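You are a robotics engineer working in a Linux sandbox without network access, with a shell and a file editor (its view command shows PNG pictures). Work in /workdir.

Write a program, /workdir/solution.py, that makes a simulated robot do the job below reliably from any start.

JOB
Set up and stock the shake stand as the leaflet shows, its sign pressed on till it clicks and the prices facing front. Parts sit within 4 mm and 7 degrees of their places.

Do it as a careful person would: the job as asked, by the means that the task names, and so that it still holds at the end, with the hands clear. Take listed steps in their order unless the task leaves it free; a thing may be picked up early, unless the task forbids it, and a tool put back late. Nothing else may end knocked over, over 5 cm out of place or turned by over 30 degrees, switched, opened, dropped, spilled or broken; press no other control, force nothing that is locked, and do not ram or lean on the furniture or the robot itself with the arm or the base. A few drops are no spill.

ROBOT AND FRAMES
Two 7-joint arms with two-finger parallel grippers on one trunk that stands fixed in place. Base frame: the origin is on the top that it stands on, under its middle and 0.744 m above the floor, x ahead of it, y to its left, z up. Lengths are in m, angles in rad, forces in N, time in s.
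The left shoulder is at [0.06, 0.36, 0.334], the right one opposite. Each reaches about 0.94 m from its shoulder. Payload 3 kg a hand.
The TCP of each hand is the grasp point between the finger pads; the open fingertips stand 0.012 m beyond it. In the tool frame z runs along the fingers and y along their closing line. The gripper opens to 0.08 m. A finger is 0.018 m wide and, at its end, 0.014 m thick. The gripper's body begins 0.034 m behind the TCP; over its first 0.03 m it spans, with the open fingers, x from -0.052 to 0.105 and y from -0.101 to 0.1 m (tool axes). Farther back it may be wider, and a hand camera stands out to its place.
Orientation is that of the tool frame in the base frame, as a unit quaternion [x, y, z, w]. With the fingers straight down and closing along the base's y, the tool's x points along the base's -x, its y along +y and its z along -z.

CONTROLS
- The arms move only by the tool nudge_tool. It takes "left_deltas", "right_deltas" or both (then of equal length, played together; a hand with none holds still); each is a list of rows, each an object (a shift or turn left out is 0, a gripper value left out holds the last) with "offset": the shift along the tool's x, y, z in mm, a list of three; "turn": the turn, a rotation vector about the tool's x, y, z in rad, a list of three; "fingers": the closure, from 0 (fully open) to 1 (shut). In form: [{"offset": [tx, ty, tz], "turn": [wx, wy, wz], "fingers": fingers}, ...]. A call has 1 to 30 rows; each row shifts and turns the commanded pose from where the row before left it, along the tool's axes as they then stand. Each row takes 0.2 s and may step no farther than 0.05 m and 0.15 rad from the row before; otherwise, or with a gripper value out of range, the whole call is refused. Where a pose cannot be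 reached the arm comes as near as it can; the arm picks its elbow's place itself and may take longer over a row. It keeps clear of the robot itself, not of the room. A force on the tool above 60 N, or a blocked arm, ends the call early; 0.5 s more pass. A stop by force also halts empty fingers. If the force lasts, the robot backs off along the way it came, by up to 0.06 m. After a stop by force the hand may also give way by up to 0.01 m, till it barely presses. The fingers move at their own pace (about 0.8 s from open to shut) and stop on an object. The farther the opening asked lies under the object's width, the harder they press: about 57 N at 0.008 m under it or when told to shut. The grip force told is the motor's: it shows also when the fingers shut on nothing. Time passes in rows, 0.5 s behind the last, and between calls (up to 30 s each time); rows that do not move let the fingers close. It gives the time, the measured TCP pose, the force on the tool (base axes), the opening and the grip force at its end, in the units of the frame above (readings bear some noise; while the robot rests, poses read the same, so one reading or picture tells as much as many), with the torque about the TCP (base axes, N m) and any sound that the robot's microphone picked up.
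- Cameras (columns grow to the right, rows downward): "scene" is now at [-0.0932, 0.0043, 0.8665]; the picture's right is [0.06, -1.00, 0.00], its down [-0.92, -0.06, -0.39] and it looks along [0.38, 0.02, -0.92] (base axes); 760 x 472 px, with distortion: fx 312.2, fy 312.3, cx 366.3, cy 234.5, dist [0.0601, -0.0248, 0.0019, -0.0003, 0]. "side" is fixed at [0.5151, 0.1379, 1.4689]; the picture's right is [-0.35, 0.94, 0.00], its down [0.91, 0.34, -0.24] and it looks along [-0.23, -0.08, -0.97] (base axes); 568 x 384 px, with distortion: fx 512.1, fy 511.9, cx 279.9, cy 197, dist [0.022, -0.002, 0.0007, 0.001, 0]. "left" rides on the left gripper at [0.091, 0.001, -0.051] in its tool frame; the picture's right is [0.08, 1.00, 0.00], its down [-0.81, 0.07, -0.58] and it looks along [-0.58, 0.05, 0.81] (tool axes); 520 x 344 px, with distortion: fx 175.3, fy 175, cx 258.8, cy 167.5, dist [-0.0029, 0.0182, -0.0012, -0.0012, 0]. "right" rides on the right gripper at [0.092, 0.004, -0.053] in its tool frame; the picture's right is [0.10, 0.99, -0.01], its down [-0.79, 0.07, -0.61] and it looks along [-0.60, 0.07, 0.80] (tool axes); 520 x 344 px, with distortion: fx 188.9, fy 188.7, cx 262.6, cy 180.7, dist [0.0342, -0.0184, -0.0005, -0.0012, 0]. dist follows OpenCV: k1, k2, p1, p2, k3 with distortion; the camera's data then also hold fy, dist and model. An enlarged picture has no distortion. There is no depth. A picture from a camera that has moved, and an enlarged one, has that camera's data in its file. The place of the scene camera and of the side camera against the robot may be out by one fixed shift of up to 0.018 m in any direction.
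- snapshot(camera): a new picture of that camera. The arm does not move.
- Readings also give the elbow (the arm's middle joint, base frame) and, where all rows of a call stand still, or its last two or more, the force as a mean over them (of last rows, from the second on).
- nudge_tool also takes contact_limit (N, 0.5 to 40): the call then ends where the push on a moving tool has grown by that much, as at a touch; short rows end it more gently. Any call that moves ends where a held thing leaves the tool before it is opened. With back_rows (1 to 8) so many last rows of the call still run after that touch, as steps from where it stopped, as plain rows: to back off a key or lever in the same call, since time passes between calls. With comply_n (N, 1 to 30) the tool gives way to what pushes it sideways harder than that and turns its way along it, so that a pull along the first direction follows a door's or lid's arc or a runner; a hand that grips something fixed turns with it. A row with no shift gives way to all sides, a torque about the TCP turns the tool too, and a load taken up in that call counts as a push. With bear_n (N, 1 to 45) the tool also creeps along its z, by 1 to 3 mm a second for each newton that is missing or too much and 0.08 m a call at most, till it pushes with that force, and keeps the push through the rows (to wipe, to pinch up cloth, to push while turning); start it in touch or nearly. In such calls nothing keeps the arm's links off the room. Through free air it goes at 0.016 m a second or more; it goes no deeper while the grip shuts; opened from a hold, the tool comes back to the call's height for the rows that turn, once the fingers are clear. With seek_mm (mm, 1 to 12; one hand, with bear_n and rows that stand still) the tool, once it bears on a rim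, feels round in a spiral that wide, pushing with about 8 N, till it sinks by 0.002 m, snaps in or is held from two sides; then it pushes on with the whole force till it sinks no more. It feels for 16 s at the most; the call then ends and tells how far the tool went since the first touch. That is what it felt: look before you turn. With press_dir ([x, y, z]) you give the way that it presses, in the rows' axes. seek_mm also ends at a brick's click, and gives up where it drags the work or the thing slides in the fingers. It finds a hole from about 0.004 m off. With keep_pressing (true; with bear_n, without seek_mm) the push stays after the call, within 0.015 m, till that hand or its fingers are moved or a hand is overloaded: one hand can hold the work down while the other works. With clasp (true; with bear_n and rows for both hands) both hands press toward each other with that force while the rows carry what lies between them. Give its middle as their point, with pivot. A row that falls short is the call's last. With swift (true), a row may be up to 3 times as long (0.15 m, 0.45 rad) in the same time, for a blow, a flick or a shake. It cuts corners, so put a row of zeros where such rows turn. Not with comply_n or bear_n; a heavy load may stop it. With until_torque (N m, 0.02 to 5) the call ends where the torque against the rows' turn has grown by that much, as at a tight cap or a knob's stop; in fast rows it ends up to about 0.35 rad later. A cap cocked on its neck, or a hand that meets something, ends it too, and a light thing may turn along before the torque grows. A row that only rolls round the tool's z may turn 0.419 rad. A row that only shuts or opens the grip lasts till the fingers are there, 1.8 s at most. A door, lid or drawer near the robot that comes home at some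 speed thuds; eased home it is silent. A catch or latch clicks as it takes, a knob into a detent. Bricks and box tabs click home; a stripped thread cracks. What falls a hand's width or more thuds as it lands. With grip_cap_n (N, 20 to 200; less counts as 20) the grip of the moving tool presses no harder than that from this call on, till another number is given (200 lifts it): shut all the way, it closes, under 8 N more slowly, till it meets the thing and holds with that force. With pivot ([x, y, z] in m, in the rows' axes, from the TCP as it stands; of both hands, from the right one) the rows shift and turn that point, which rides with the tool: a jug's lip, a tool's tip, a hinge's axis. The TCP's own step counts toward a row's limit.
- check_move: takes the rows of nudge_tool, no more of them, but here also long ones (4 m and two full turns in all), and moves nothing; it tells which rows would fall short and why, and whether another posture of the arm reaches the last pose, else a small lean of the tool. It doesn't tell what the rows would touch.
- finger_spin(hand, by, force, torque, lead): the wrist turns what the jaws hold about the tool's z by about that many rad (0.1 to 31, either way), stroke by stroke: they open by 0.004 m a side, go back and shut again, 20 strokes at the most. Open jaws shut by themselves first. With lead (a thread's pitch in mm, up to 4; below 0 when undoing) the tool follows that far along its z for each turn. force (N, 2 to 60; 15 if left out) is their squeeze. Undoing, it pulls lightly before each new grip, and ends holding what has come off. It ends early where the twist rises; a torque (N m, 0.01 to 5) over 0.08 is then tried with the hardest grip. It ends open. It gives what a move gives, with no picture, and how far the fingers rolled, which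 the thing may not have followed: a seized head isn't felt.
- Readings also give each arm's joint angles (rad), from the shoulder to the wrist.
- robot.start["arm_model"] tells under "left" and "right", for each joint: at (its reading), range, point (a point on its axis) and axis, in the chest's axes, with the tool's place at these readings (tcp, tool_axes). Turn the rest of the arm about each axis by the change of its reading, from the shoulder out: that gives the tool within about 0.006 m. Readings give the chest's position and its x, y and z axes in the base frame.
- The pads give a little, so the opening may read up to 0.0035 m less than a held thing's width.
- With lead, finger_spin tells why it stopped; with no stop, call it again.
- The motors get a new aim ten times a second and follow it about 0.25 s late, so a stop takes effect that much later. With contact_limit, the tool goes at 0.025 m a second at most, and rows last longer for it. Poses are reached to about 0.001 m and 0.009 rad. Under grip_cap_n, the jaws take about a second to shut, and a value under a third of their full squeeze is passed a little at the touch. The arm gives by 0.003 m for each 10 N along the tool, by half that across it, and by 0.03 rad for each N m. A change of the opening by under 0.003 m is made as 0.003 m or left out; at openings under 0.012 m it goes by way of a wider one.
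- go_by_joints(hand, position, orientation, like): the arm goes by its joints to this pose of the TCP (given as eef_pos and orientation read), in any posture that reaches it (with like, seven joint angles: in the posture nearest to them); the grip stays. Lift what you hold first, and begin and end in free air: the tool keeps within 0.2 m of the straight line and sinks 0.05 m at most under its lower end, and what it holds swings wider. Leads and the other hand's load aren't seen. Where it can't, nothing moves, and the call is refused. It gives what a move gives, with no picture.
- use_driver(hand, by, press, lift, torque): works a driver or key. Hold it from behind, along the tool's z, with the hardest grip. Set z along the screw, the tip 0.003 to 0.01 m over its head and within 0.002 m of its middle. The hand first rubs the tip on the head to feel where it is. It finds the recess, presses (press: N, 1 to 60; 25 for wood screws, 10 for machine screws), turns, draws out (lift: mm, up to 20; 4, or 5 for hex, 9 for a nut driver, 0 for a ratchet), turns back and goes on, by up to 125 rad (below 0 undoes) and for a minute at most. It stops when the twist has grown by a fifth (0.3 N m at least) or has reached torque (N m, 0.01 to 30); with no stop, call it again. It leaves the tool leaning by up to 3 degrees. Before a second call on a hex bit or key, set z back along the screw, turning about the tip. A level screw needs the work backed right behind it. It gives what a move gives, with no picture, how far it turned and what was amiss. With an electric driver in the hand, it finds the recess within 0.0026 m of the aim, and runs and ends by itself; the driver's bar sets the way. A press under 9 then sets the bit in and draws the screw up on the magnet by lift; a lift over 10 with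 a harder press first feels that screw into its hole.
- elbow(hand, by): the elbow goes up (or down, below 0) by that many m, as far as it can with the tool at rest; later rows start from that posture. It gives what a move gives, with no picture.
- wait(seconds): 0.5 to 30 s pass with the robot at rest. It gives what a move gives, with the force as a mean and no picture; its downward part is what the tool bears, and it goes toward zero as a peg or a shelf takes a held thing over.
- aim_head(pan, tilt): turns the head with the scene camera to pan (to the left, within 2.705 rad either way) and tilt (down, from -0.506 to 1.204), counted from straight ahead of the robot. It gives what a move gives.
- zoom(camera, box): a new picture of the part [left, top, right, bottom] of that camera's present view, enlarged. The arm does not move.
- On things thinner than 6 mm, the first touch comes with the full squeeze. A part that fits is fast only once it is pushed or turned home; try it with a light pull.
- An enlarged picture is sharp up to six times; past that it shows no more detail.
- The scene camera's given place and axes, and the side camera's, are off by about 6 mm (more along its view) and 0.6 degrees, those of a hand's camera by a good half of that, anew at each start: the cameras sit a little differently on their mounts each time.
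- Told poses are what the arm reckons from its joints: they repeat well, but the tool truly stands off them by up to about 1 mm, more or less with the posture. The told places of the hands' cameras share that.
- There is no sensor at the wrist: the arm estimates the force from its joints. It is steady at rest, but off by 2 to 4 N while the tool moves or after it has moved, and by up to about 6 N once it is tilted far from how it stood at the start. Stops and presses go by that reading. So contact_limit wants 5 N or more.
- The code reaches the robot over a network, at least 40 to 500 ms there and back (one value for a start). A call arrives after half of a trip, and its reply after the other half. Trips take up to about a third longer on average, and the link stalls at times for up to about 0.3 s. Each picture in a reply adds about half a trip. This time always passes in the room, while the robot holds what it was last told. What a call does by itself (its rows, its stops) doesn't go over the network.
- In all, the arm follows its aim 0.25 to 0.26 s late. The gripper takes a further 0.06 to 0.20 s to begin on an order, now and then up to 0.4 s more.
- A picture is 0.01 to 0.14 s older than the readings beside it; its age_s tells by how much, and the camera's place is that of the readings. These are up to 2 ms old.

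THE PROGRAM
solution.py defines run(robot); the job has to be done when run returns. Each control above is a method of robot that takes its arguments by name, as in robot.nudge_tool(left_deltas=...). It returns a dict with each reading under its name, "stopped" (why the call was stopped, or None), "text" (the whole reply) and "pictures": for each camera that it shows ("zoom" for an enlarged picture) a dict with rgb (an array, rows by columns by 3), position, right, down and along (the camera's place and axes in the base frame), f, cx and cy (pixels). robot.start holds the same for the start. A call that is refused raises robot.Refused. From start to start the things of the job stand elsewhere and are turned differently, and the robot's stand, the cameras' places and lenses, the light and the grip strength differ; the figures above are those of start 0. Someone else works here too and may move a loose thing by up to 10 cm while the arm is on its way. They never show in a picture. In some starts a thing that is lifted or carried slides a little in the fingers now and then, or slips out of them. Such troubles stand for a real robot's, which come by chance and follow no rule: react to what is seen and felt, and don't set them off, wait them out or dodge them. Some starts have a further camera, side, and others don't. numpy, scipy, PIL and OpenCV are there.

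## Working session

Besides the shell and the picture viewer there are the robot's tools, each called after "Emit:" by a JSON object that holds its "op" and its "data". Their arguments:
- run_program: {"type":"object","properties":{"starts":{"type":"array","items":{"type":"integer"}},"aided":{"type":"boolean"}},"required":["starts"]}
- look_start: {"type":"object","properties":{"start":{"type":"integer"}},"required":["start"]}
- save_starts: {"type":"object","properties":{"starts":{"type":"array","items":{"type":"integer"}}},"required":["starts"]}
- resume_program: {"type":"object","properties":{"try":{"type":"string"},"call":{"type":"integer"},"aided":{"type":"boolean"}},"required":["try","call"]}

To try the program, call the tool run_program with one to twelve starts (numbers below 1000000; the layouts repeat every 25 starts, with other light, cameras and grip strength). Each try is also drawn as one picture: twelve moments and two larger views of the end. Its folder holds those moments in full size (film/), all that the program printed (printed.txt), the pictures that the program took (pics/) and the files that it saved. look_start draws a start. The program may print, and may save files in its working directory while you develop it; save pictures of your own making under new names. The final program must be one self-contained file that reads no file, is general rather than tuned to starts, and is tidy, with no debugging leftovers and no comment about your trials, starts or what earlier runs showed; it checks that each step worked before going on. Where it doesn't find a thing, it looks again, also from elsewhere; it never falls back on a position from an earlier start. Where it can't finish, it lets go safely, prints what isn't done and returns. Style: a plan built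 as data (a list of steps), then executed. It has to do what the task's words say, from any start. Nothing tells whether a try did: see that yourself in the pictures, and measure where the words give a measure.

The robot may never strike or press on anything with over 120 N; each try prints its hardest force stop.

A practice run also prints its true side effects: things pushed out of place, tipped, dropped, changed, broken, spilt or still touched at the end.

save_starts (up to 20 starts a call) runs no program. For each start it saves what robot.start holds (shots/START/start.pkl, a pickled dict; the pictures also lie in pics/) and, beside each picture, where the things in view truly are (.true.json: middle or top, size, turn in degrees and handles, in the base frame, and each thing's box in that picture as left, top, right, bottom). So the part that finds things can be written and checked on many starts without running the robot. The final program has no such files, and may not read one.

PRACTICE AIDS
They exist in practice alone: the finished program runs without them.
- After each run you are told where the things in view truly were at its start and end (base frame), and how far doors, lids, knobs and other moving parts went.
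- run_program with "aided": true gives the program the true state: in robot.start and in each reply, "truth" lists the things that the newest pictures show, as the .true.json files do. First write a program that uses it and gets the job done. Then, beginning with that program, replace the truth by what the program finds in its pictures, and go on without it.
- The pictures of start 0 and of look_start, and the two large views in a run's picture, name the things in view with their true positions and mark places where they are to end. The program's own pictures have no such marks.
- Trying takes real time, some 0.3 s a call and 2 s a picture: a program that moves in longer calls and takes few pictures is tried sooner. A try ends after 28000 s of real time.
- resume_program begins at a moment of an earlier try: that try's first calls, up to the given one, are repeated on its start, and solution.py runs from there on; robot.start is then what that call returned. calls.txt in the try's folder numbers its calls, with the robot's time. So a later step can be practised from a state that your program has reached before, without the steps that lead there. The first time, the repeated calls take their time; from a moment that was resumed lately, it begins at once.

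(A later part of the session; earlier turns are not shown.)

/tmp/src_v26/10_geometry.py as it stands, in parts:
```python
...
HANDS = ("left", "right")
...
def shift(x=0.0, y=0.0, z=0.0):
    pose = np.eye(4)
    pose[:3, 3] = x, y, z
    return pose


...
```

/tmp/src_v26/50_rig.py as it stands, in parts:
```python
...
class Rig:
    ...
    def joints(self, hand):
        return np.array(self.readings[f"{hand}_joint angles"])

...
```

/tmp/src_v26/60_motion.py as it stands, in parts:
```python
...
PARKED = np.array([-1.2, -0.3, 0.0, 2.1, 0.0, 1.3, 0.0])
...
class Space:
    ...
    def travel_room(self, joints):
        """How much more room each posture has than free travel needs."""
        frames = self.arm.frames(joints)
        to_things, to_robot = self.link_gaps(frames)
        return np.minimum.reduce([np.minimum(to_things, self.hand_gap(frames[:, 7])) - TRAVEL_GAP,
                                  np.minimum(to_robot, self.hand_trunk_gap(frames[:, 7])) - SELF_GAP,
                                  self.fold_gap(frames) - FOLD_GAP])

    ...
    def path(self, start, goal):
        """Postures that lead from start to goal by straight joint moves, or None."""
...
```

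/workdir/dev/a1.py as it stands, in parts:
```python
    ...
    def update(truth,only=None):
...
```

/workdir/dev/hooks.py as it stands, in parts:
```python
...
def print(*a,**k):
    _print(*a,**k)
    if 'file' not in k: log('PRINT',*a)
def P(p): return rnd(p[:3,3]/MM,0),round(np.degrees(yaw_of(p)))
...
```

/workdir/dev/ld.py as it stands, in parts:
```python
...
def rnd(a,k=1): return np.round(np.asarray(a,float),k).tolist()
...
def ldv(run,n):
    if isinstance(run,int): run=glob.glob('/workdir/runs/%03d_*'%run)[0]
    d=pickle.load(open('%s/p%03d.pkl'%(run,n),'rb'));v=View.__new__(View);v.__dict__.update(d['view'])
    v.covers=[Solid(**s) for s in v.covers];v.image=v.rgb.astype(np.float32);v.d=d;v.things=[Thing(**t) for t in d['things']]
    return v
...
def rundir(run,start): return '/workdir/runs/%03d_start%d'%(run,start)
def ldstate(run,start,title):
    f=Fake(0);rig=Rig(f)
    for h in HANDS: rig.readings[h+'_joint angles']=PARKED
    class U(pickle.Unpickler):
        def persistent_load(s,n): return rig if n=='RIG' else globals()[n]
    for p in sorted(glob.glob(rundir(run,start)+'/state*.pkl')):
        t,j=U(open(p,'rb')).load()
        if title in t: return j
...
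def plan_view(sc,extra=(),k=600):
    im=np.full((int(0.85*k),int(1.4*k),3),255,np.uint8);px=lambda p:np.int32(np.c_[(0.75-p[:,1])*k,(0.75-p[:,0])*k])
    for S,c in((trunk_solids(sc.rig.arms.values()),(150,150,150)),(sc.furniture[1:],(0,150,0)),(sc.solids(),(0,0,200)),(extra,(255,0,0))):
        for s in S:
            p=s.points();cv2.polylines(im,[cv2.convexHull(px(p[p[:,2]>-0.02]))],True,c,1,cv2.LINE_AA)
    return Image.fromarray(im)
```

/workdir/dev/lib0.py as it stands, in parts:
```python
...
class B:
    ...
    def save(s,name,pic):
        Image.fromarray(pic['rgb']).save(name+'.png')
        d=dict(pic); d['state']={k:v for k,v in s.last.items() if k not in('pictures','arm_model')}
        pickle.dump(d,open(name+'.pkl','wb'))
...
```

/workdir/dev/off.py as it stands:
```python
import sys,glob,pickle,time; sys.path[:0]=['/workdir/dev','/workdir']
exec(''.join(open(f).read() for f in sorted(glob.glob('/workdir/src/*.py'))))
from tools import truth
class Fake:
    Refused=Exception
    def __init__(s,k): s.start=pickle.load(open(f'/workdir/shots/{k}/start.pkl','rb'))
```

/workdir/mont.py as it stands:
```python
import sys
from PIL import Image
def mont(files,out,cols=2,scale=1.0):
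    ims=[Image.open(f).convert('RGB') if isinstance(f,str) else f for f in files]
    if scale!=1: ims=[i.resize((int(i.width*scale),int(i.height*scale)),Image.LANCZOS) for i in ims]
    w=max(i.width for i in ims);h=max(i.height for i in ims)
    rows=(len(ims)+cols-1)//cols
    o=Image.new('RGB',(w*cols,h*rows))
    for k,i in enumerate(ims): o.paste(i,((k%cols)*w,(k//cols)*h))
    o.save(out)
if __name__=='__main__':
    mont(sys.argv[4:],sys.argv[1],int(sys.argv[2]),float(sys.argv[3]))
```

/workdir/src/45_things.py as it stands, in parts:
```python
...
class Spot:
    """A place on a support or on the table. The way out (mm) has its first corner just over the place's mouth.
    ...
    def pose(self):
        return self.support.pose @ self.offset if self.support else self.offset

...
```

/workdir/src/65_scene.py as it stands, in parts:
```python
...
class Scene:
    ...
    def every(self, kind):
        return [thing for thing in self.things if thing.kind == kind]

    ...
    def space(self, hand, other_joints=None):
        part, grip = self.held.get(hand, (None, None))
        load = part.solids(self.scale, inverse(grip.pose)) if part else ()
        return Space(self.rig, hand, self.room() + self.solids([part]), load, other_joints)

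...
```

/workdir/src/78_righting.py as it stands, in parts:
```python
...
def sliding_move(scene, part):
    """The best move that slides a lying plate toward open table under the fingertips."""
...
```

```bash
cd /workdir && cat src/60_motion.py src/67_survey.py src/75_stand.py
```

```text
# ---------------------------------------------------------------------------
# Free space and paths
# ---------------------------------------------------------------------------

SELF_GAP = 0.012
FOLD_GAP = 0.035
ARM_GAP = 0.045
LINK_GAP = 0.012
TRAVEL_GAP = 0.022
CRUISE = 0.14
PARKED = np.array([-1.2, -0.3, 0.0, 2.1, 0.0, 1.3, 0.0])
JOINT_WEIGHT = np.array([1.0, 1.0, 0.8, 0.8, 0.5, 0.5, 0.25])
LINK_RADII = LINK_BALLS[:, 4] * MM


def ball_gaps(points_a, radii_a, points_b, radii_b):
    """Least gap between two sets of balls, for each posture."""
    square = ((points_a ** 2).sum(-1)[..., :, None] + (points_b ** 2).sum(-1)[..., None, :]
              - 2 * points_a @ np.swapaxes(points_b, -1, -2))
    return (np.sqrt(np.maximum(square, 0)) - radii_a[:, None] - radii_b).min(axis=(-1, -2))


class Space:
    """The room that one arm has, with a given load, among given solids."""

    def __init__(self, rig, hand, solids, load=(), other_joints=None):
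        self.arm = rig.arms[hand]
        self.things, self.trunk, self.feet = Obstacles(solids), rig.trunk, rig.feet
        balls = np.concatenate([HAND_BALLS, FINGER_SWEEP, *[np.pad(part.points(), ((0, 0), (0, 1))) for part in load]])
        self.points, self.radii = balls[:, :3], balls[:, 3]
        other = other_hand(hand)
        frames = rig.arms[other].frames(rig.joints(other) if other_joints is None else other_joints)
        other_balls = np.concatenate([HAND_BALLS[HAND_BALLS[:, 3] > 0.015], [[0, 0, -0.03, 0.06]]])
        self.other_points = np.concatenate([Arm.balls(frames)[0], apply(frames[0, 7], other_balls[:, :3])])
        self.other_radii = np.concatenate([LINK_RADII, other_balls[:, 3]]) + ARM_GAP - SELF_GAP

    def hand_gap(self, poses):
        """Gap from the hand and its load to the things, for each tool pose."""
        points = carried_points(np.reshape(poses, (-1, 4, 4)), self.points)
        return (self.things.distance(points) - self.radii).min(axis=1)

    def finger_gap(self, poses, opening):
        """Gap from the bare hand, at that opening, to the things."""
        balls = np.concatenate([HAND_BALLS, finger_balls(opening)])
        return (self.things.distance(carried_points(poses, balls[:, :3])) - balls[:, 3]).min(axis=1)

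    def hand_trunk_gap(self, poses):
        points = carried_points(np.reshape(poses, (-1, 4, 4)), self.points)
        return (self.trunk.distance(points) - self.radii).min(axis=1)

    def link_gaps(self, frames):
        """Gaps from the links to the things, and from the arm to the rest of the robot."""
        links, hand = Arm.balls(frames), carried_points(frames[:, 7], self.points)
        number = LINK_BALLS[:, 0]
        moving, wrist, shoulder = number >= 3, number >= 5, number <= 2
        far_from_hand = (number <= 4) | ((number == 5) & (LINK_BALLS[:, 3] < -100))
        to_things = (self.things.distance(links[:, moving]) - LINK_RADII[moving]).min(axis=1)
        to_robot = np.minimum.reduce([
            (self.trunk.distance(links[:, moving]) - LINK_RADII[moving]).min(axis=1),
            ball_gaps(links[:, wrist], LINK_RADII[wrist], links[:, shoulder], LINK_RADII[shoulder]),
            ball_gaps(hand, self.radii, links[:, far_from_hand], LINK_RADII[far_from_hand]),
            ball_gaps(links, LINK_RADII, self.other_points, self.other_radii),
            ball_gaps(hand, self.radii, self.other_points, self.other_radii)])
        return to_things, to_robot

    def fold_gap(self, frames):
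        """Gap from the forearm and the gripper to the shoulder and the arms' feet."""
        links, number = Arm.balls(frames), LINK_BALLS[:, 0]
        hand = np.concatenate([HAND_BALLS + [0, 0, 0, 0.01], FINGER_SWEEP])
        points = np.concatenate([links[:, number >= 5], carried_points(frames[:, 7], hand[:, :3])], axis=1)
        radii = np.concatenate([LINK_RADII[number >= 5], hand[:, 3]])
        return np.minimum(ball_gaps(points, radii, links[:, number <= 2], LINK_RADII[number <= 2]),
                          (self.feet.distance(points) - radii).min(axis=1))

    def travel_room(self, joints):
        """How much more room each posture has than free travel needs."""
        frames = self.arm.frames(joints)
        to_things, to_robot = self.link_gaps(frames)
        return np.minimum.reduce([np.minimum(to_things, self.hand_gap(frames[:, 7])) - TRAVEL_GAP,
                                  np.minimum(to_robot, self.hand_trunk_gap(frames[:, 7])) - SELF_GAP,
                                  self.fold_gap(frames) - FOLD_GAP])

    def postures(self, pose):
        """Unlike postures in which the arm has room to reach a pose."""
        if self.hand_trunk_gap(pose)[0] < SELF_GAP:
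            return []
        joints = self.arm.postures(pose)
        joints = joints[np.unique(np.round(joints / 0.2), axis=0, return_index=True)[1]]
        return joints[np.isfinite(self.strain(joints))] if len(joints) else []

    def best_posture(self, poses, near, joints):
        """The best way from one of the postures through a chain of close poses: its cost and its last posture."""
        if self.hand_trunk_gap(poses).min() < SELF_GAP:
            return np.inf, None
        strain = np.zeros(len(joints))
        for pose in poses:
            if len(joints):
                joints, reached = self.arm.follow(joints, pose)
                strain = np.maximum(strain, self.strain(joints))
                keep = reached & np.isfinite(strain)
                joints, strain = joints[keep], strain[keep]
        if len(joints):
            keep = self.travel_room(joints) > -0.006
            joints, strain = joints[keep], strain[keep]
        if not len(joints):
            return np.inf, None
        cost = strain + 0.25 * joints[:, 2] ** 2 + 0.1 * joints[:, 0] ** 2 + 0.06 * joints[:, 4] ** 2
        if near is not None:
            cost = cost + 0.25 * np.linalg.norm((joints - near) * JOINT_WEIGHT, axis=1)
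        return cost.min(), joints[np.argmin(cost)]

    def strain(self, joints):
        """A cost that grows as a posture nears an obstacle, a joint's end or a stretched arm."""
        frames = self.arm.frames(joints)
        to_things, to_robot = self.link_gaps(frames)
        spare = np.array([(to_things - LINK_GAP) / 0.025, (to_robot - SELF_GAP) / 0.02,
                          (self.fold_gap(frames) - FOLD_GAP) / 0.025,
                          self.arm.slack(joints) / 0.17, (joints[:, 3] - 0.75) / 0.4])
        return np.where(spare.min(axis=0) < 0, np.inf, [1.5, 1.5, 2, 4.5, 1.5] @ np.maximum(1 - spare, 0) ** 2)

    def passes(self, a, b, need):
        count = int(np.abs((b - a) * JOINT_WEIGHT).sum() / 0.05) + 2
        samples = np.linspace(a, b, count)
        return all(self.travel_room(part).min() >= need for part in (samples[::6], samples))

    def path(self, start, goal):
        """Postures that lead from start to goal by straight joint moves, or None."""
        need = min(0.0, self.travel_room(np.array([start, goal])).min() - 0.002)
        trees = [self.raised(end, need) for end in (start, goal)]
        for up, down in sorted(itertools.product(*trees), key=self.crossing_cost):
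            if self.passes(up[-1], down[-1], need):
                return self.shortened(up, need) + self.shortened(down, need)[::-1]
        chance = np.random.default_rng(0)
        for attempt in range(1500):
            centre = start + (goal - start) * chance.random()
            centre[1:6] += (PARKED - centre)[1:6] * chance.random()
            aim = centre + chance.normal(size=7) * (0.15 + attempt / 700)
            aim = np.clip(aim, self.arm.low + 0.15, self.arm.high - 0.15)
            if self.travel_room(aim)[0] < 0.01:
                continue
            grown = [self.grow(tree, aim, need) for tree in trees]
            if all(grown):
                return self.shortened(trees[0][-1] + trees[1][-1][-2::-1], need)
        return None

    def crossing_cost(self, routes):
        """Prefers to cross between two routes' ends above the height of the bottles, and no higher than that."""
        tools = self.arm.frames([route[-1] for route in routes])[:, 7]
        lowest = (carried_points(tools, self.points)[..., 2] - self.radii).min(axis=1)
        far = np.linalg.norm(tools[0, :2, 3] - tools[1, :2, 3]) > 0.05
        return sum(map(len, routes)) + 100 * far * np.maximum(CRUISE - lowest, 0).sum()

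    def raised(self, joints, need):
        """Routes that lift the tool straight up from a posture."""
        routes = [[joints]]
        for _ in range(4):
            last = routes[-1][-1]
            (higher,), (reached,) = self.arm.follow(last, shift(z=0.06) @ self.arm.tool(last))
            if not reached or self.arm.slack(higher) < 2 * JOINT_SLACK or not self.passes(last, higher, need):
                break
            routes.append(routes[-1] + [higher])
        return routes

    def grow(self, routes, aim, need):
        """Extends the nearest route toward the aim; tells whether it got there."""
        route = min(routes, key=lambda r: np.linalg.norm((r[-1] - aim) * JOINT_WEIGHT))
        for share in (1.0, 0.5, 0.2):
            end = route[-1] + (aim - route[-1]) * share
            if self.passes(route[-1], end, need):
                routes.append(route + [end])
                return share == 1.0
        return False

    def shortened(self, route, need):
        short, at = [route[0]], 0
        while at < len(route) - 1:
            at = next(k for k in range(len(route) - 1, at, -1)
                      if k == at + 1 or self.passes(route[at], route[k], need))
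            short.append(route[at])
        return short


def other_hand(hand):
    return HANDS[1 - HANDS.index(hand)]


# ---------------------------------------------------------------------------
# Finding the things of the job, and reading the leaflet
# ---------------------------------------------------------------------------

POSTS = (("right", 0.28, -0.45), ("right", 0.32, -0.12), ("left", 0.28, 0.4), ("left", 0.32, 0.08))
POST_SHIFTS = ((0.0, 0.0), (0.07, -0.09), (-0.06, 0.09))

# The slots of the rack: what stands in each, where, and how it is turned.
SIGN_SLOT = 5
RACK_SLOTS = (("panel", 0, 55, 0), ("sign", 0, SIGN_SLOT, 0), ("divider", -135, 0, 90), ("divider", 135, 0, 90),
              ("ticket", -75, -55, 0), ("ticket", 0, -55, 0), ("ticket", 75, -55, 0))

# How loosely each kind of part stands where it was last seen or put.
PLAY = {"panel": spread(1.2, 0.8, 0.3, 2, 0, 0.3), "sign": spread(1.2, 0.5, 0.3, 0.2, 0, 0.2),
        "divider": spread(1.2, 0.7, 0.3, 0.4, 0, 0.4), "ticket": spread(1.2, 0.9, 0.3, 0.2, 0, 1),
        "bottle": spread(3, 3, 0.2), "base": spread(1, 1, yaw=0.4), "rack": spread(1.5, 1.5, yaw=0.5, size=0.003)}
ASKEW = spread(4, 4, 5, 5, 5, 4)
UNSEEN = shift(0.3, 0, -1)
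CAP_TOP, CAP_FLANK = ring(9, 124)[:, 0], ring(17, 116)[:, 0]
PRICE_FIELD = MM * grid(np.linspace(-18, 18, 37), [0], np.linspace(15, 37, 12)).reshape(37, 12, 3)


def likest(colours, wanted):
    """Pairs each colour with one of the wanted ones, so that they agree best in all; gives the indices."""
    differences = (np.array(colours)[:, None] - np.array(wanted)) @ (np.eye(3) - 0.2)
    return linear_sum_assignment((differences ** 2).sum(axis=2))[1]


def print_on(face):
    """How sharply the shade changes from place to place on a ticket's face."""
    shades = np.log(face.mean(axis=2))
    return np.abs(shades[2:] - shades[:-2])


def turn_frame(part, own_turn):
    """Takes a part to stand another way round on its spot."""
    part.pose, part.spot = part.pose @ own_turn, replace(part.spot, offset=part.spot.offset @ own_turn)


class Survey:
    """Looks over the whole table from above and finds things in those views."""

    def __init__(self, scene):
        self.scene = scene
        self.views = []
        self.size_spread = 0.05
        self.leaflet = None
        self.lane_colours = []
        self.cap_colours = {}

    def look_over(self, dx, dy):
        for hand, x, y in POSTS:
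            viewpoints = self.scene.viewpoints(hand, np.array([[x + dx, y + dy, 0]]), [UP], 0.52, rolls=1)
            for _, joints, _ in viewpoints:
                with suppress(NoWay):
                    self.views.append(self.scene.view_from(hand, joints))

    def seek(self, name, finder, *arguments):
        """Runs a finder on the views, and on more views from elsewhere for as long as it fails."""
        for number, post_shift in enumerate(POST_SHIFTS):
            if number or not self.views:
                self.look_over(*post_shift)
            with suppress(NoWay):
                if finder(*arguments):
                    return
        raise Missing(f"cannot find {name}")

    def hunt(self, kind, count, without=(), area=WORK_AREA):
        scene = self.scene
        for view in self.views:
            view.pose = view.told @ scene.mounts[view.camera]
        known = [solid.grown(4 * MM) for solid in scene.solids(without)]
        return hunt(self.views, kind, scene.table, scene.scale, known + scene.furniture[1:], count, area)

    def find_leaflet(self):
        """Finds the leaflet and the wall behind it, and marks where other things seem to stand."""
        scene, shape = self.scene, SHAPES["leaflet"]
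        del scene.furniture[1:]
        found = max((fit(self.views, shape, pose, size, spread(8, 8, 3, 0, 0, 2, 0.04))
                     for _, pose, size in self.hunt("leaflet", 7, area=FAR_SIDE)), key=lambda found: found.share)
        if found.share < 0.65:
            return False
        self.leaflet = moved(found.pose, found.scale, np.zeros(7)) @ SHEET
        easel = shape.solids[0].placed(found.pose, found.scale).grown(5 * MM)
        scene.furniture = [WALL.placed(self.wall_behind(found.pose[:3, 3], easel)), easel]
        scene.unexplored = [box((-160, 160), (-80, 80), (0, 170)).placed(self.hunt("rack", 2)[0][1])]
        scene.unexplored += [drum(30, (0, 135)).placed(pose) for _, pose, _ in self.hunt("bottle", 14)]
        return True

    def wall_behind(self, place, easel):
        """The pose of the wall's foot: the clearest line on the table close behind the leaflet's place."""
        xs, ys, steps = np.arange(-0.1, 0.35, 0.004), np.arange(-0.7, 1.2, 0.02), 0
        ground = place + grid(xs, ys, [0]).reshape(len(xs), len(ys), 3)
        for view in self.views:
            shades = np.log(cv2.GaussianBlur(view.colours(ground), (3, 3), 0) + 8)
            shown = view.shows(ground.reshape(-1, 3), [easel]).reshape(ground.shape[:2])
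            steps += np.minimum(np.linalg.norm(shades[4:] - shades[:-4], axis=2), 0.6) * shown[4:] * shown[:-4]
        lines = itertools.product(np.arange(0.1, 0.135, 0.004), np.arange(-0.14, 0.141, 0.005))
        behind, slant = max(lines, key=lambda line: steps[np.searchsorted(xs[2:], line[0] - line[1] * ys),
                                                          np.arange(len(ys))].sum())
        return shift(*place) @ shift(behind) @ turn(z=slant)

    def find_support(self, support):
        """Finds the base or the rack with all that it carries, for the first time or near where it last stood."""
        seen, load = support.pose is not UNSEEN, [support, *self.scene.resting_on(support)]
        area = support.pose[:2, 3:] + [-0.15, 0.15] if seen else WORK_AREA
        return ((seen and self.locate(support, support.pose))
                or any(self.locate(support, pose) for _, pose, _ in self.hunt(support.kind, 2, load, area)))

    def locate(self, support, pose):
        """Looks whether a support stands close to a pose, either way round, and measures it there."""
        scene = self.scene
        load = [support, *scene.resting_on(support)]
        shape, hiding = assembly(load, scene.scale), scene.solids(load)
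        points = apply(pose, np.concatenate([shape.edges[:, 0], apply(HALF_TURN, shape.edges[:, 0])]))
        view = scene.look_at(points, directions(range(0, 360, 60), [75]), 0.35, hiding, 0.03)
        fits = [self.fit_support(view, shape, start, hiding) for start in (pose, pose @ HALF_TURN)]
        fits += [self.fit_support(view, shape, found.pose @ HALF_TURN, hiding) for found in fits]
        best = max(fits, key=lambda found: found.share)
        if best.share < 0.68 or best.firmness < 0.55:
            return False
        scene.correct(support, shift(*best.pose[:2, 3], scene.table) @ turn(z=yaw_of(best.pose)))
        for panel in set(load) & set(scene.every("panel")):
            scene.measure(panel, [view], PLAY["panel"])
        return True

    def fit_support(self, view, shape, pose, hiding):
        found, size = Fit(pose, self.scene.scale), self.size_spread
        for spreads in (spread(10, 8, yaw=3, size=size), spread(2, 2, 0, 8 * size, 8 * size, 1, size / 3)):
            found = fit([view], shape, found.pose, found.scale, spreads, hiding)
        return found

    def unlike_views(self, hand, thing):
        """Views of a thing from near and far, each from a side and at a slant unlike the others."""
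        scene, used = self.scene, []
        points, hiding = scene.points(thing), scene.solids([thing]) + scene.unexplored

        def merit(viewpoint):
            cost, _, camera = viewpoint
            return min((0.5 * gap_between(camera, other)[1] + 2 * np.linalg.norm(camera[2, :3] - other[2, :3])
                        + np.linalg.norm(camera[:3, 2] - other[:3, 2]) for other in used), default=0) - 0.25 * cost

        for distance, count in ((0.21, 3), (0.36, 5)):
            viewpoints = scene.viewpoints(hand, points, directions(range(0, 360, 60), (50, 68)), distance, hiding)
            viewpoints = viewpoints[:max(6, sum(cost < 1.6 for cost, _, _ in viewpoints))]
            while viewpoints and len(used) < count:
                viewpoints.sort(key=merit)
                _, joints, camera = viewpoints.pop()
                with suppress(NoWay):
                    view = scene.view_from(hand, joints, points)
                    used.append(camera)
                    yield view

    def calibrate(self):
        """Learns the cameras' mounts, the table's height and the parts' size from views of the base."""
        scene, matches = self.scene, []
        base = scene.the("base")
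        for hand in sorted(HANDS, key=lambda name: scene.is_at(name, PARKED)):
            fits = [self.fit_support(view, base.shape, base.pose, scene.unexplored)
                    for view in self.unlike_views(hand, base)]
            fits = [found for found in fits if found.share > 0.7]
            if len(fits) < 3:
                raise Trouble(f"the {hand} camera cannot make out the base")
            matches += [found.matches[0] for found in fits]
        base.pose, scene.scale, scene.mounts = calibrate(matches, base.pose, scene.scale, scene.mounts)
        scene.table, self.size_spread = base.pose[2, 3], 0.004

    def find_base(self):
        self.scene.things = [Thing("base", UNSEEN)]
        self.seek("the base", self.find_support, self.scene.the("base"))

    def find_rack(self):
        scene, rack = self.scene, Thing("rack", UNSEEN)
        scene.things = [scene.the("base"), rack]
        for kind, x, y, yaw in RACK_SLOTS:
            spot = scene.spot(rack, (x, y, RACK_FLOOR), turn(z=np.radians(yaw)))
            scene.things.append(Thing(kind, spot.pose, spot))
        self.seek("the rack", self.find_support, rack)

    def find_bottles(self):
        """Finds all the bottles, and their flavours."""
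        scene, shape, found = self.scene, SHAPES["bottle"], []
        flavours, hiding = list(scene.stock.values()), scene.solids()
        for likeness, pose, _ in self.hunt("bottle", len(flavours) + 6):
            bottle = fit(self.views, shape, pose, scene.scale, spread(4, 4, 0.5), hiding)
            if bottle.share > 0.62 and all(gap_between(bottle.pose, other)[0] > 0.04 for _, other in found):
                found.append((likeness + bottle.share, bottle.pose))
                hiding += Thing("bottle", bottle.pose).solids(scene.scale)
        if len(found) < len(flavours):
            return False
        poses = [pose for _, pose in sorted(found, key=lambda place: -place[0])[:len(flavours)]]
        bottles = [Thing("bottle", pose, Spot(pose)) for pose in poses]
        scene.things, scene.unexplored = scene.things + bottles, []
        colours = [self.cap_colour(pose, CAP_TOP) for pose in poses]
        self.name_flavours(bottles, colours, flavours)
        self.cap_colours = {bottle.flavour: colour for bottle, colour in zip(bottles, colours)}
        return True

    def cap_colour(self, pose, points):
        """The colour, against the table's, of points on the cap of a bottle at that pose."""
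        scene = self.scene
        points, solids = apply(pose, scene.scale * points), scene.solids() + Thing("bottle", pose).solids(scene.scale)
        seen = [(log_colour(view, points, solids), bare_table(view)) for view in self.views]
        return np.median([cap - table for cap, table in seen if cap is not None] or [np.zeros(3)], axis=0)

    def name_flavours(self, parts, colours, flavours):
        for part, index in zip(parts, likest(colours, [self.lane_colours[flavour] for flavour in flavours])):
            part.flavour = flavours[index]

    def read_leaflet(self):
        """Reads from the drawing which flavour goes where; a flavour is the number of the lane that it heads."""
        scene, sheet = self.scene, self.leaflet
        size = np.linalg.norm(sheet[:3, 0])
        pose, drawing = sheet @ np.diag([1 / size] * 3 + [1]), Shape([], rectangle(*DRAWING, 0, 4), 0)
        for elevations in ((55, 65), (80,), (45,)):
            view = scene.look_at(apply(sheet, drawing.edges[:, 0]), directions((-125, -90, -55), elevations, pose),
                                 0.28, scene.solids(), 0.03)
            found = fit([view], drawing, pose, size, spread(6, 6, yaw=1, size=0.01), scene.solids())
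            page = moved(found.pose, found.scale, np.zeros(7))
            caps = {(row, lane): log_colour(view, apply(page @ shift(x * MM, y * MM), ring(3, 0)[:, 0]), scene.solids())
                    for row, y in DRAWN_ROWS.items() for lane, x in enumerate(DRAWN_LANES)}
            if found.share > 0.6 and all(colour is not None for colour in caps.values()):
                self.lane_colours = [caps["front", lane] for lane in range(len(LANES))]
                scene.stock = {place: int(likest([colour], self.lane_colours)[0]) for place, colour in caps.items()}
                return
        raise Trouble("cannot read the leaflet's drawing")

    def read_tickets(self):
        """Learns each ticket's flavour, and turns its frame so that the price is on its front."""
        scene, colours = self.scene, {}
        tickets = scene.every("ticket")
        faces = np.concatenate([apply(ticket.pose, scene.scale * PRICE_FIELD[::6, ::3]) for ticket in tickets])
        for azimuths, elevations in (((-90, -70, -110), (35, 50, 62)), ((-60, -120), (40, 55)), ((-90,), (25, 68))):
            ways = directions([*azimuths, *np.negative(azimuths)], elevations, tickets[0].pose)
            with suppress(NoWay):
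                hand = scene.look_at(faces.reshape(-1, 3), ways, 0.22, scene.solids(tickets)).camera
                for ticket in tickets:
                    if colours.get(ticket) is None:
                        colours[ticket] = self.read_ticket(ticket, scene.picture(hand, scene.points(ticket)))
                if all(colour is not None for colour in colours.values()):
                    return self.name_flavours(tickets, list(colours.values()), range(len(LANES)))
        raise Missing("cannot read all the tickets")

    def read_ticket(self, ticket, view):
        """The colour of the face that the view shows, or None. A blank face is the ticket's back."""
        if (face := self.face_of(ticket, view)) is None:
            return None
        if (print_on(face).mean() > 0.04) == (apply(inverse(ticket.pose), view.eye)[1] > 0):
            turn_frame(ticket, HALF_TURN)
        return np.log(np.median(face, axis=(0, 1)))

    def face_of(self, ticket, view):
        """A small picture of that face of a ticket which the view shows, or None."""
        scene = self.scene
        if not scene.measure(ticket, [view], PLAY["ticket"]):
            return None
        side = np.sign(apply(inverse(ticket.pose), view.eye)[1])
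        points = apply(ticket.pose @ shift(y=2 * MM * side), scene.scale * PRICE_FIELD)
        if view.shows(points.reshape(-1, 3), scene.solids([ticket])).mean() < 0.9:
            return None
        return cv2.GaussianBlur(view.colours(points), (3, 3), 0) + 8


# ---------------------------------------------------------------------------
# The places in the stand
# ---------------------------------------------------------------------------

QUARTER_TURN = turn(z=np.pi / 2)


@dataclass(eq=False)
class Seat:
    """A part's place in the stand: on what, where (mm), the way out, its cap in the drawing and how it is turned.

    The part is let go at the release pose, counted from its place.
    """
    name: str
    kind: str
    support: str
    place: tuple
    way_out: tuple
    drawn: tuple = None
    turn: np.ndarray = field(default_factory=shift)
    release: np.ndarray = field(default_factory=shift)

    def spot(self, scene):
        return scene.spot(scene.the(self.support), self.place, self.turn @ self.release, self.way_out, self.name)

    def parts(self, scene):
        """The part that is in this seat, or else the loose ones that are meant for it."""
        parts = scene.every(self.kind)
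        return ([part for part in parts if part.seat == self.name]
                or [part for part in parts if not part.seat and part.flavour == scene.stock.get(self.drawn)])

    def settle(self, scene, part):
        """Takes a part to sit in this seat."""
        part.spot = scene.spot(scene.the(self.support), self.place, self.turn, self.way_out, self.name)
        part.pose = part.spot.pose


def stand_seats():
    """The parts' places, in the order of the leaflet."""
    sides = ("left", "middle", "right")
    seats = [Seat("back panel", "panel", "base", (0, PANEL_SLOT, FLOOR), ((0, 0, 38),)),
             Seat("sign", "sign", "panel", (0, 0, 150 - CLIP_DEPTH), ((0, 0, 14), (0, 0, 34), (0, -28, 70)))]
    seats += [Seat(f"{side} divider", "divider", "base", (x, TRAY_MIDDLE, FLOOR),
                   ((0, 0, 38), (0, 0, 52), (0, -28, 92)), turn=QUARTER_TURN)
              for side, x in (("left", -30), ("right", 30))]
    seats += [Seat(f"{row} {sides[lane]} bottle", "bottle", "base", (x, y, FLOOR),
                   ((0, 0, 38), (0, -24, 82)), (row, lane))
              for row, y in ROWS.items() for lane, x in enumerate(LANES)]
    seats += [Seat(f"{sides[1 + out]} ticket", "ticket", "base", (LANES[1 + out], TICKET_SLOT, FLOOR),
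                   ((0, 0, 13), (3.5 * out, 0, 15), (3.5 * out, 0, 24), (3.5 * out, -5, 64)), ("front", 1 + out),
                   release=shift(0.3 * MM * out, 0, (1 + 1.5 * abs(out)) * MM) @ turn(y=0.045 * out))
              for out in (0, -1, 1)]
    return seats


def miss_of(scene, part):
    """How far a seated part's middle is from its place, and how far the part is turned from it."""
    middle = shift(z=part.shape.height / 2 * scene.scale * MM)
    return gap_between(part.spot.ideal @ middle, part.pose @ middle)
```

```bash
cd /workdir && grep -n "^\[52[0-5]|" runs/035_start319/log.txt | cut -c1-400 | head -20; echo; grep -n "^\[21[2-8]|" runs/035_start310/log.txt | cut -c1-400 | head; echo; grep -n "^\[\(29[4-9]\|30[0-6]\)|" runs/035_start310/log.txt | cut -c1-300 | head; grep -h "hardest" runs/035_*/printed.txt | head; cat src/77_room.py | head -130
```

```text
268:[520|1003|1142] fits -> divider [129, 131, 133] ['0.99 [336.0, 298.0, -9.0] t90', '0.67 [337.0, 298.0, -3.0] t101', '0.65 [337.0, 298.0, -3.0] t102']
269:[520|1003|1142] examine -> EXAMINE True divider [336.0, 298.0, -9.0] [-0.0, 1.0, 0.01] askew  TRUE [-0.4, -0.2, 0.2] yaw -1.6 tilt 90
270:[520|1003|1145] slide SLIDE divider left w0 at[-0.0, 18.0, 28.0] tilt0->flat(T) [300.0, 325.0, -9.0] c1.2 [-40.0, 0.0]
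271:[524|1070|1230] PRINT put in the right divider: the left arm has no free way

115:[212|393|477] grasp -> 0.0582 0.0595 65.9
116:[216|398|482]    REFUSED go_by_joints was refused: it found no way there; nothing moved left [-0.262, -0.29, 0.024, 2.749, 0.545, 0.784, 0.864] [0.009, 0.008, -0.079, 2.371, -0.172, 1.975, -3.269]
117:[217|398|485]    ODD POSTURE left [-0.262, -0.29, 0.024, 2.749, 0.545, 0.784, 0.864] [-0.127, -0.141, -0.028, 2.56, 0.186, 1.38, -1.202] [-0.115, -0.236, -0.098, 2.676, 0.375, 1.115, -0.632]
118:[217|400|485]    ! go_by_joints stopped (left hand): the held thing left the tool None
119:[217|400|485] PRINT press the sign on till it clicks: the left arm was stopped: stopped (left hand): the held thing left the tool; the commanded pose is now the measured one

152:[294|523|627] fits -> sign [74, 76, 78] ['0.83 [292.0, 418.0, 95.0] t90', '0.45 [297.0, 466.0, 25.0] t8', '0.42 [297.0, 464.0, 62.0] t9']
153:[294|523|627] examine -> EXAMINE True sign [292.0, 418.0, 95.0] [-1.0, 0.0, -0.0] askew  TRUE [-1.2, -0.6, 0.9] yaw 16.5 tilt 90
154:[294|523|642] bring RIGHTING sign right w4 at[79.0, 0.0, 49.0] tilt75->up [291.0, 418.0, 1.0] c5.4
155:[301|550|658]   measure sign [79] True 1.00/1.00 moved [-2.5, 1.5, 2.5] [-1.3, 2.7, -2.9] TRUE [1.6, -12.6, -0.8] yaw -43.3 tilt 90
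156:[303|556|662]    ! nudge_tool stopped in row 8 (right hand): touch None
157:[305|560|665] PRINT press the sign on till it clicks: the fingers did not get the sign


# ---------------------------------------------------------------------------
# Making room, where the base stands too close to the robot or to the furniture
# ---------------------------------------------------------------------------

# What is asked of a place for the base: the highest cost of a move, and the room to spare at the furniture.
EASY = 2.4, 0.015
BEARABLE = 3.2, 0.004


def seats_in_reach(scene, base_pose, seats, cost, spare):
    """Whether each part could be held in its seat at less than that cost, with the base at that pose."""
    scene = scene.imagined()
    scene.the("base").pose, scene.furniture = base_pose, [solid.grown(spare) for solid in scene.furniture]
    for seat in seats:
        seat.settle(scene, seat.parts(scene)[0])
    for seat in reversed(seats):
        (part,) = seat.parts(scene)
        if not within_reach(scene, part, seat.spot(scene), cost):
            return False
        scene.things.remove(part)
    return True


def can_build(scene, base_pose, seats):
    """Whether the parts could be brought to their seats, with the base at that pose. Tickets can always be handed on."""
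    scene = scene.imagined()
    scene.the("base").pose = base_pose
    with suppress(NoWay):
        for seat in seats:
            if seat.kind != "ticket":
                seat.settle(scene, next_move(scene, seat.parts(scene), seat.spot(scene)).part)
        return True
    return False


class Slideway:
    """The room that a thing has to slide over the table with its load. From a tight place it may only move away."""

    def __init__(self, scene, thing, step=0.03):
        load, self.step = [thing, *scene.resting_on(thing)], step
        self.others = Obstacles([*scene.furniture, *scene.solids(load), *trunk_solids(scene.rig.arms.values())])
        self.points = scene.points(thing)
        self.gap = self.others.distance(self.points).min()

    def is_free(self, start, end, count=8):
        offsets = np.linspace(start, end, count)
        need = np.minimum(self.gap - 0.002 + 0.15 * np.linalg.norm(offsets, axis=1), self.step * 2 / 3)
        return all(self.others.distance(self.points + offsets[:, None]).min(axis=1) > need)

    def routes(self):
        """For each place within reach, the offsets that lead there in the fewest straight steps."""
        steps, newest = self.step * np.arange(-8, 9), [np.zeros((1, 3))]
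        ends = [end for end in grid(steps, steps, [0]) if end.any() and self.is_free(end, end, 1)]
        for _ in range(3):
            longer = [sorted((np.vstack([route, end]) for route in newest), key=length_of) for end in ends]
            found = [next((route for route in routes if self.is_free(*route[-2:])), None) for routes in longer]
            ends = [end for end, route in zip(ends, found) if route is None]
            newest = [route for route in found if route is not None]
            yield from newest


def length_of(route):
    return np.linalg.norm(np.diff(route, axis=0), axis=1).sum()


def swept_room(scene, route):
    """The room that the base and the hand need for a drag along a route."""
    scene, solids = scene.imagined("bottle"), []
    base = scene.the("base")
    for step in np.diff(route, axis=0):
        move = best_drag(scene, base, step)
        solids += [solid.placed(pose) for pose in drag_poses(move) for solid in HAND_SOLIDS + CAMERA_SOLIDS]
        solids += [solid.placed(shift(*offset)).grown(0.02)
                   for offset in np.linspace(0, step, 7) for solid in base.solids(scene.scale)[:1]]
        base.pose = move.spot.pose
    return solids


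def next_clearing(scene, solids):
    """A move that takes a bottle out of the room that the solids fill, if there is one in it."""
    bottles = [bottle for bottle in scene.every("bottle") if Obstacles(solids).distance(scene.points(bottle)).min() < 0.015]
    for bottle in bottles:
        for spot in resting_spots(scene, bottle, solids):
            if move := best_move(scene, bottle, as_it_stands(bottle), spot, 7):
                return move
    if bottles:
        raise NoWay("no hand can take the bottles out of the base's way")
    return Move()


def leads_to_good_place(scene, route, seats, demand):
    goal, cleared = shift(*route[-1]) @ scene.the("base").pose, scene.imagined()
    if not seats_in_reach(scene, goal, seats, *demand):
        return False
    solids = swept_room(scene, route)
    while move := next_clearing(cleared, solids):
        move.part.pose, move.part.spot = move.spot.pose, move.spot
    return can_build(cleared, goal, seats)


def route_to_better_place(scene, seats):
    """The offsets by which to drag the base to where the stand is easy to build; none, if it will do where it is."""
    base = scene.the("base")
    if seats_in_reach(scene, base.pose, seats, *BEARABLE) and can_build(scene, base.pose, seats):
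        return np.zeros((1, 3))
    bare = scene.imagined("bottle")
    bottles = np.array([(bottle.pose - base.pose)[:3, 3] for bottle in scene.every("bottle")])

    def effort(route):
        return length_of(route) + 0.05 * len(route) + 0.04 * np.sum(np.linalg.norm(bottles - route[-1], axis=1) < 0.17)

    for step, demand in ((0.03, EASY), (0.015, EASY), (0.03, BEARABLE), (0.015, BEARABLE)):
        for route in sorted(Slideway(bare, bare.the("base"), step).routes(), key=effort):
            with suppress(NoWay):
                if leads_to_good_place(scene, route, seats, demand):
                    return route
    return np.zeros((1, 3))
```

```bash
cd /workdir && cat > dev/t42.py <<'E'
exec(open('/workdir/dev/ld.py').read())
R=rundir(35,319);v=ldv(R,133);job=ldstate(35,319,'right divider');sc=job.scene
st=v.d['state'];sc.rig.readings.update(st)
print({h:st[h+'_joint angles'] for h in HANDS}, v.camera)
part=[t for t in sc.every('divider') if not t.seat][0]
v2=ldv(R,134)
part.pose=[t for t in v2.things if t.kind=='divider' and abs(t.pose[2,2])<.5][0].pose;print(rnd(part.pose,3))
if part.pose[2,3]<-.5: part.pose=shift(z=1)@part.pose
part.spot=Spot(part.pose,way_out=None)
m=sliding_move(sc,part);print(m.hand,m.cost,rnd(m.taking.joints,2))
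sp=sc.space(m.hand,PARKED)
q=sc.rig.joints(m.hand)
print(sp.travel_room(np.array([q,m.taking.joints,PARKED])))
for a,b in((q,m.taking.joints),(q,PARKED),(PARKED,m.taking.joints)):
    t=time.time();p=sp.path(a,b);print(None if p is None else len(p),time.time()-t)
plan_view(sc).save('/tmp/m.png')
E
OMP_NUM_THREADS=1 python dev/t42.py; sed -n 518,526p runs/035_start319/calls.txt | cut -c1-200
```

```text
{'left': [0.239, -0.349, 0.223, 2.704, -0.08, 1.018, 0.801], 'right': [-1.189, -0.298, -0.007, 2.098, -0.007, 1.302, 0.01]} left
[[0.992, 0.003, -0.129, 0.34], [-0.129, 0.006, -0.992, 0.325], [-0.002, 1.0, 0.006, -0.009], [0.0, 0.0, 0.0, 1.0]]
right 0.8706302619410843 [0.83, 0.91, 0.44, 1.47, -0.45, 0.86, -3.3]
[0.12850061 0.00531088 0.12834497]
5 0.6818537712097168
2 0.10482311248779297
5 0.4145636558532715
518 1040.8 s nudge_tool
519 1055.1 s nudge_tool
520 1069.5 s nudge_tool
521 1072.9 s go_by_joints
522 1075.7 s go_by_joints
523 1076.8 s wait
524 1077.0 s snapshot
525 1079.1 s go_by_joints
526 1080.2 s wait
```

```bash
cd /workdir && cat >> dev/t42.py <<'E'
print([(t.kind,P(t.pose)) for t in sc.things if t.kind in('rack','base','divider')],[(t.kind,P(t.pose)) for t in v2.things if t.kind in('rack','base','divider')])
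for t,u in zip(sc.things,v2.things):
    if t is not part: t.pose=u.pose
m=sliding_move(sc,part);print(m.hand,m.cost,rnd(m.taking.joints,2),rnd(m.taking.offsets*1000))
sp=sc.space(m.hand,PARKED)
q=sc.rig.joints(m.hand)
print(sp.travel_room(np.array([q,m.taking.joints,PARKED])))
for a,b in((q,m.taking.joints),(q,PARKED),(PARKED,m.taking.joints)):
    t=time.time();p=sp.path(a,b);print(None if p is None else len(p),time.time()-t)
E
OMP_NUM_THREADS=1 python dev/t42.py | tail -7
```

```text
5 0.29851198196411133
[('base', ([352.0, 153.0], -80)), ('rack', ([354.0, 466.0], -98)), ('divider', ([350.0, 182.0], 10)), ('divider', ([340.0, 325.0], -7))] [('base', ([352.0, 153.0], -80)), ('rack', ([354.0, 467.0], -98)), ('divider', ([351.0, 182.0], 10)), ('divider', ([340.0, 325.0], -7))]
left 1.1803415756976303 [0.65, 0.32, -0.56, 2.56, -2.64, -0.35, -1.93] [[0.0, 0.0, 15.0], [0.0, 0.0, 30.0], [0.0, 0.0, 45.0], [0.0, 0.0, 60.0]]
[0.00112319 0.0057148  0.12834497]
None 14.209736347198486
3 0.07090163230895996
5 2.5483198165893555
```

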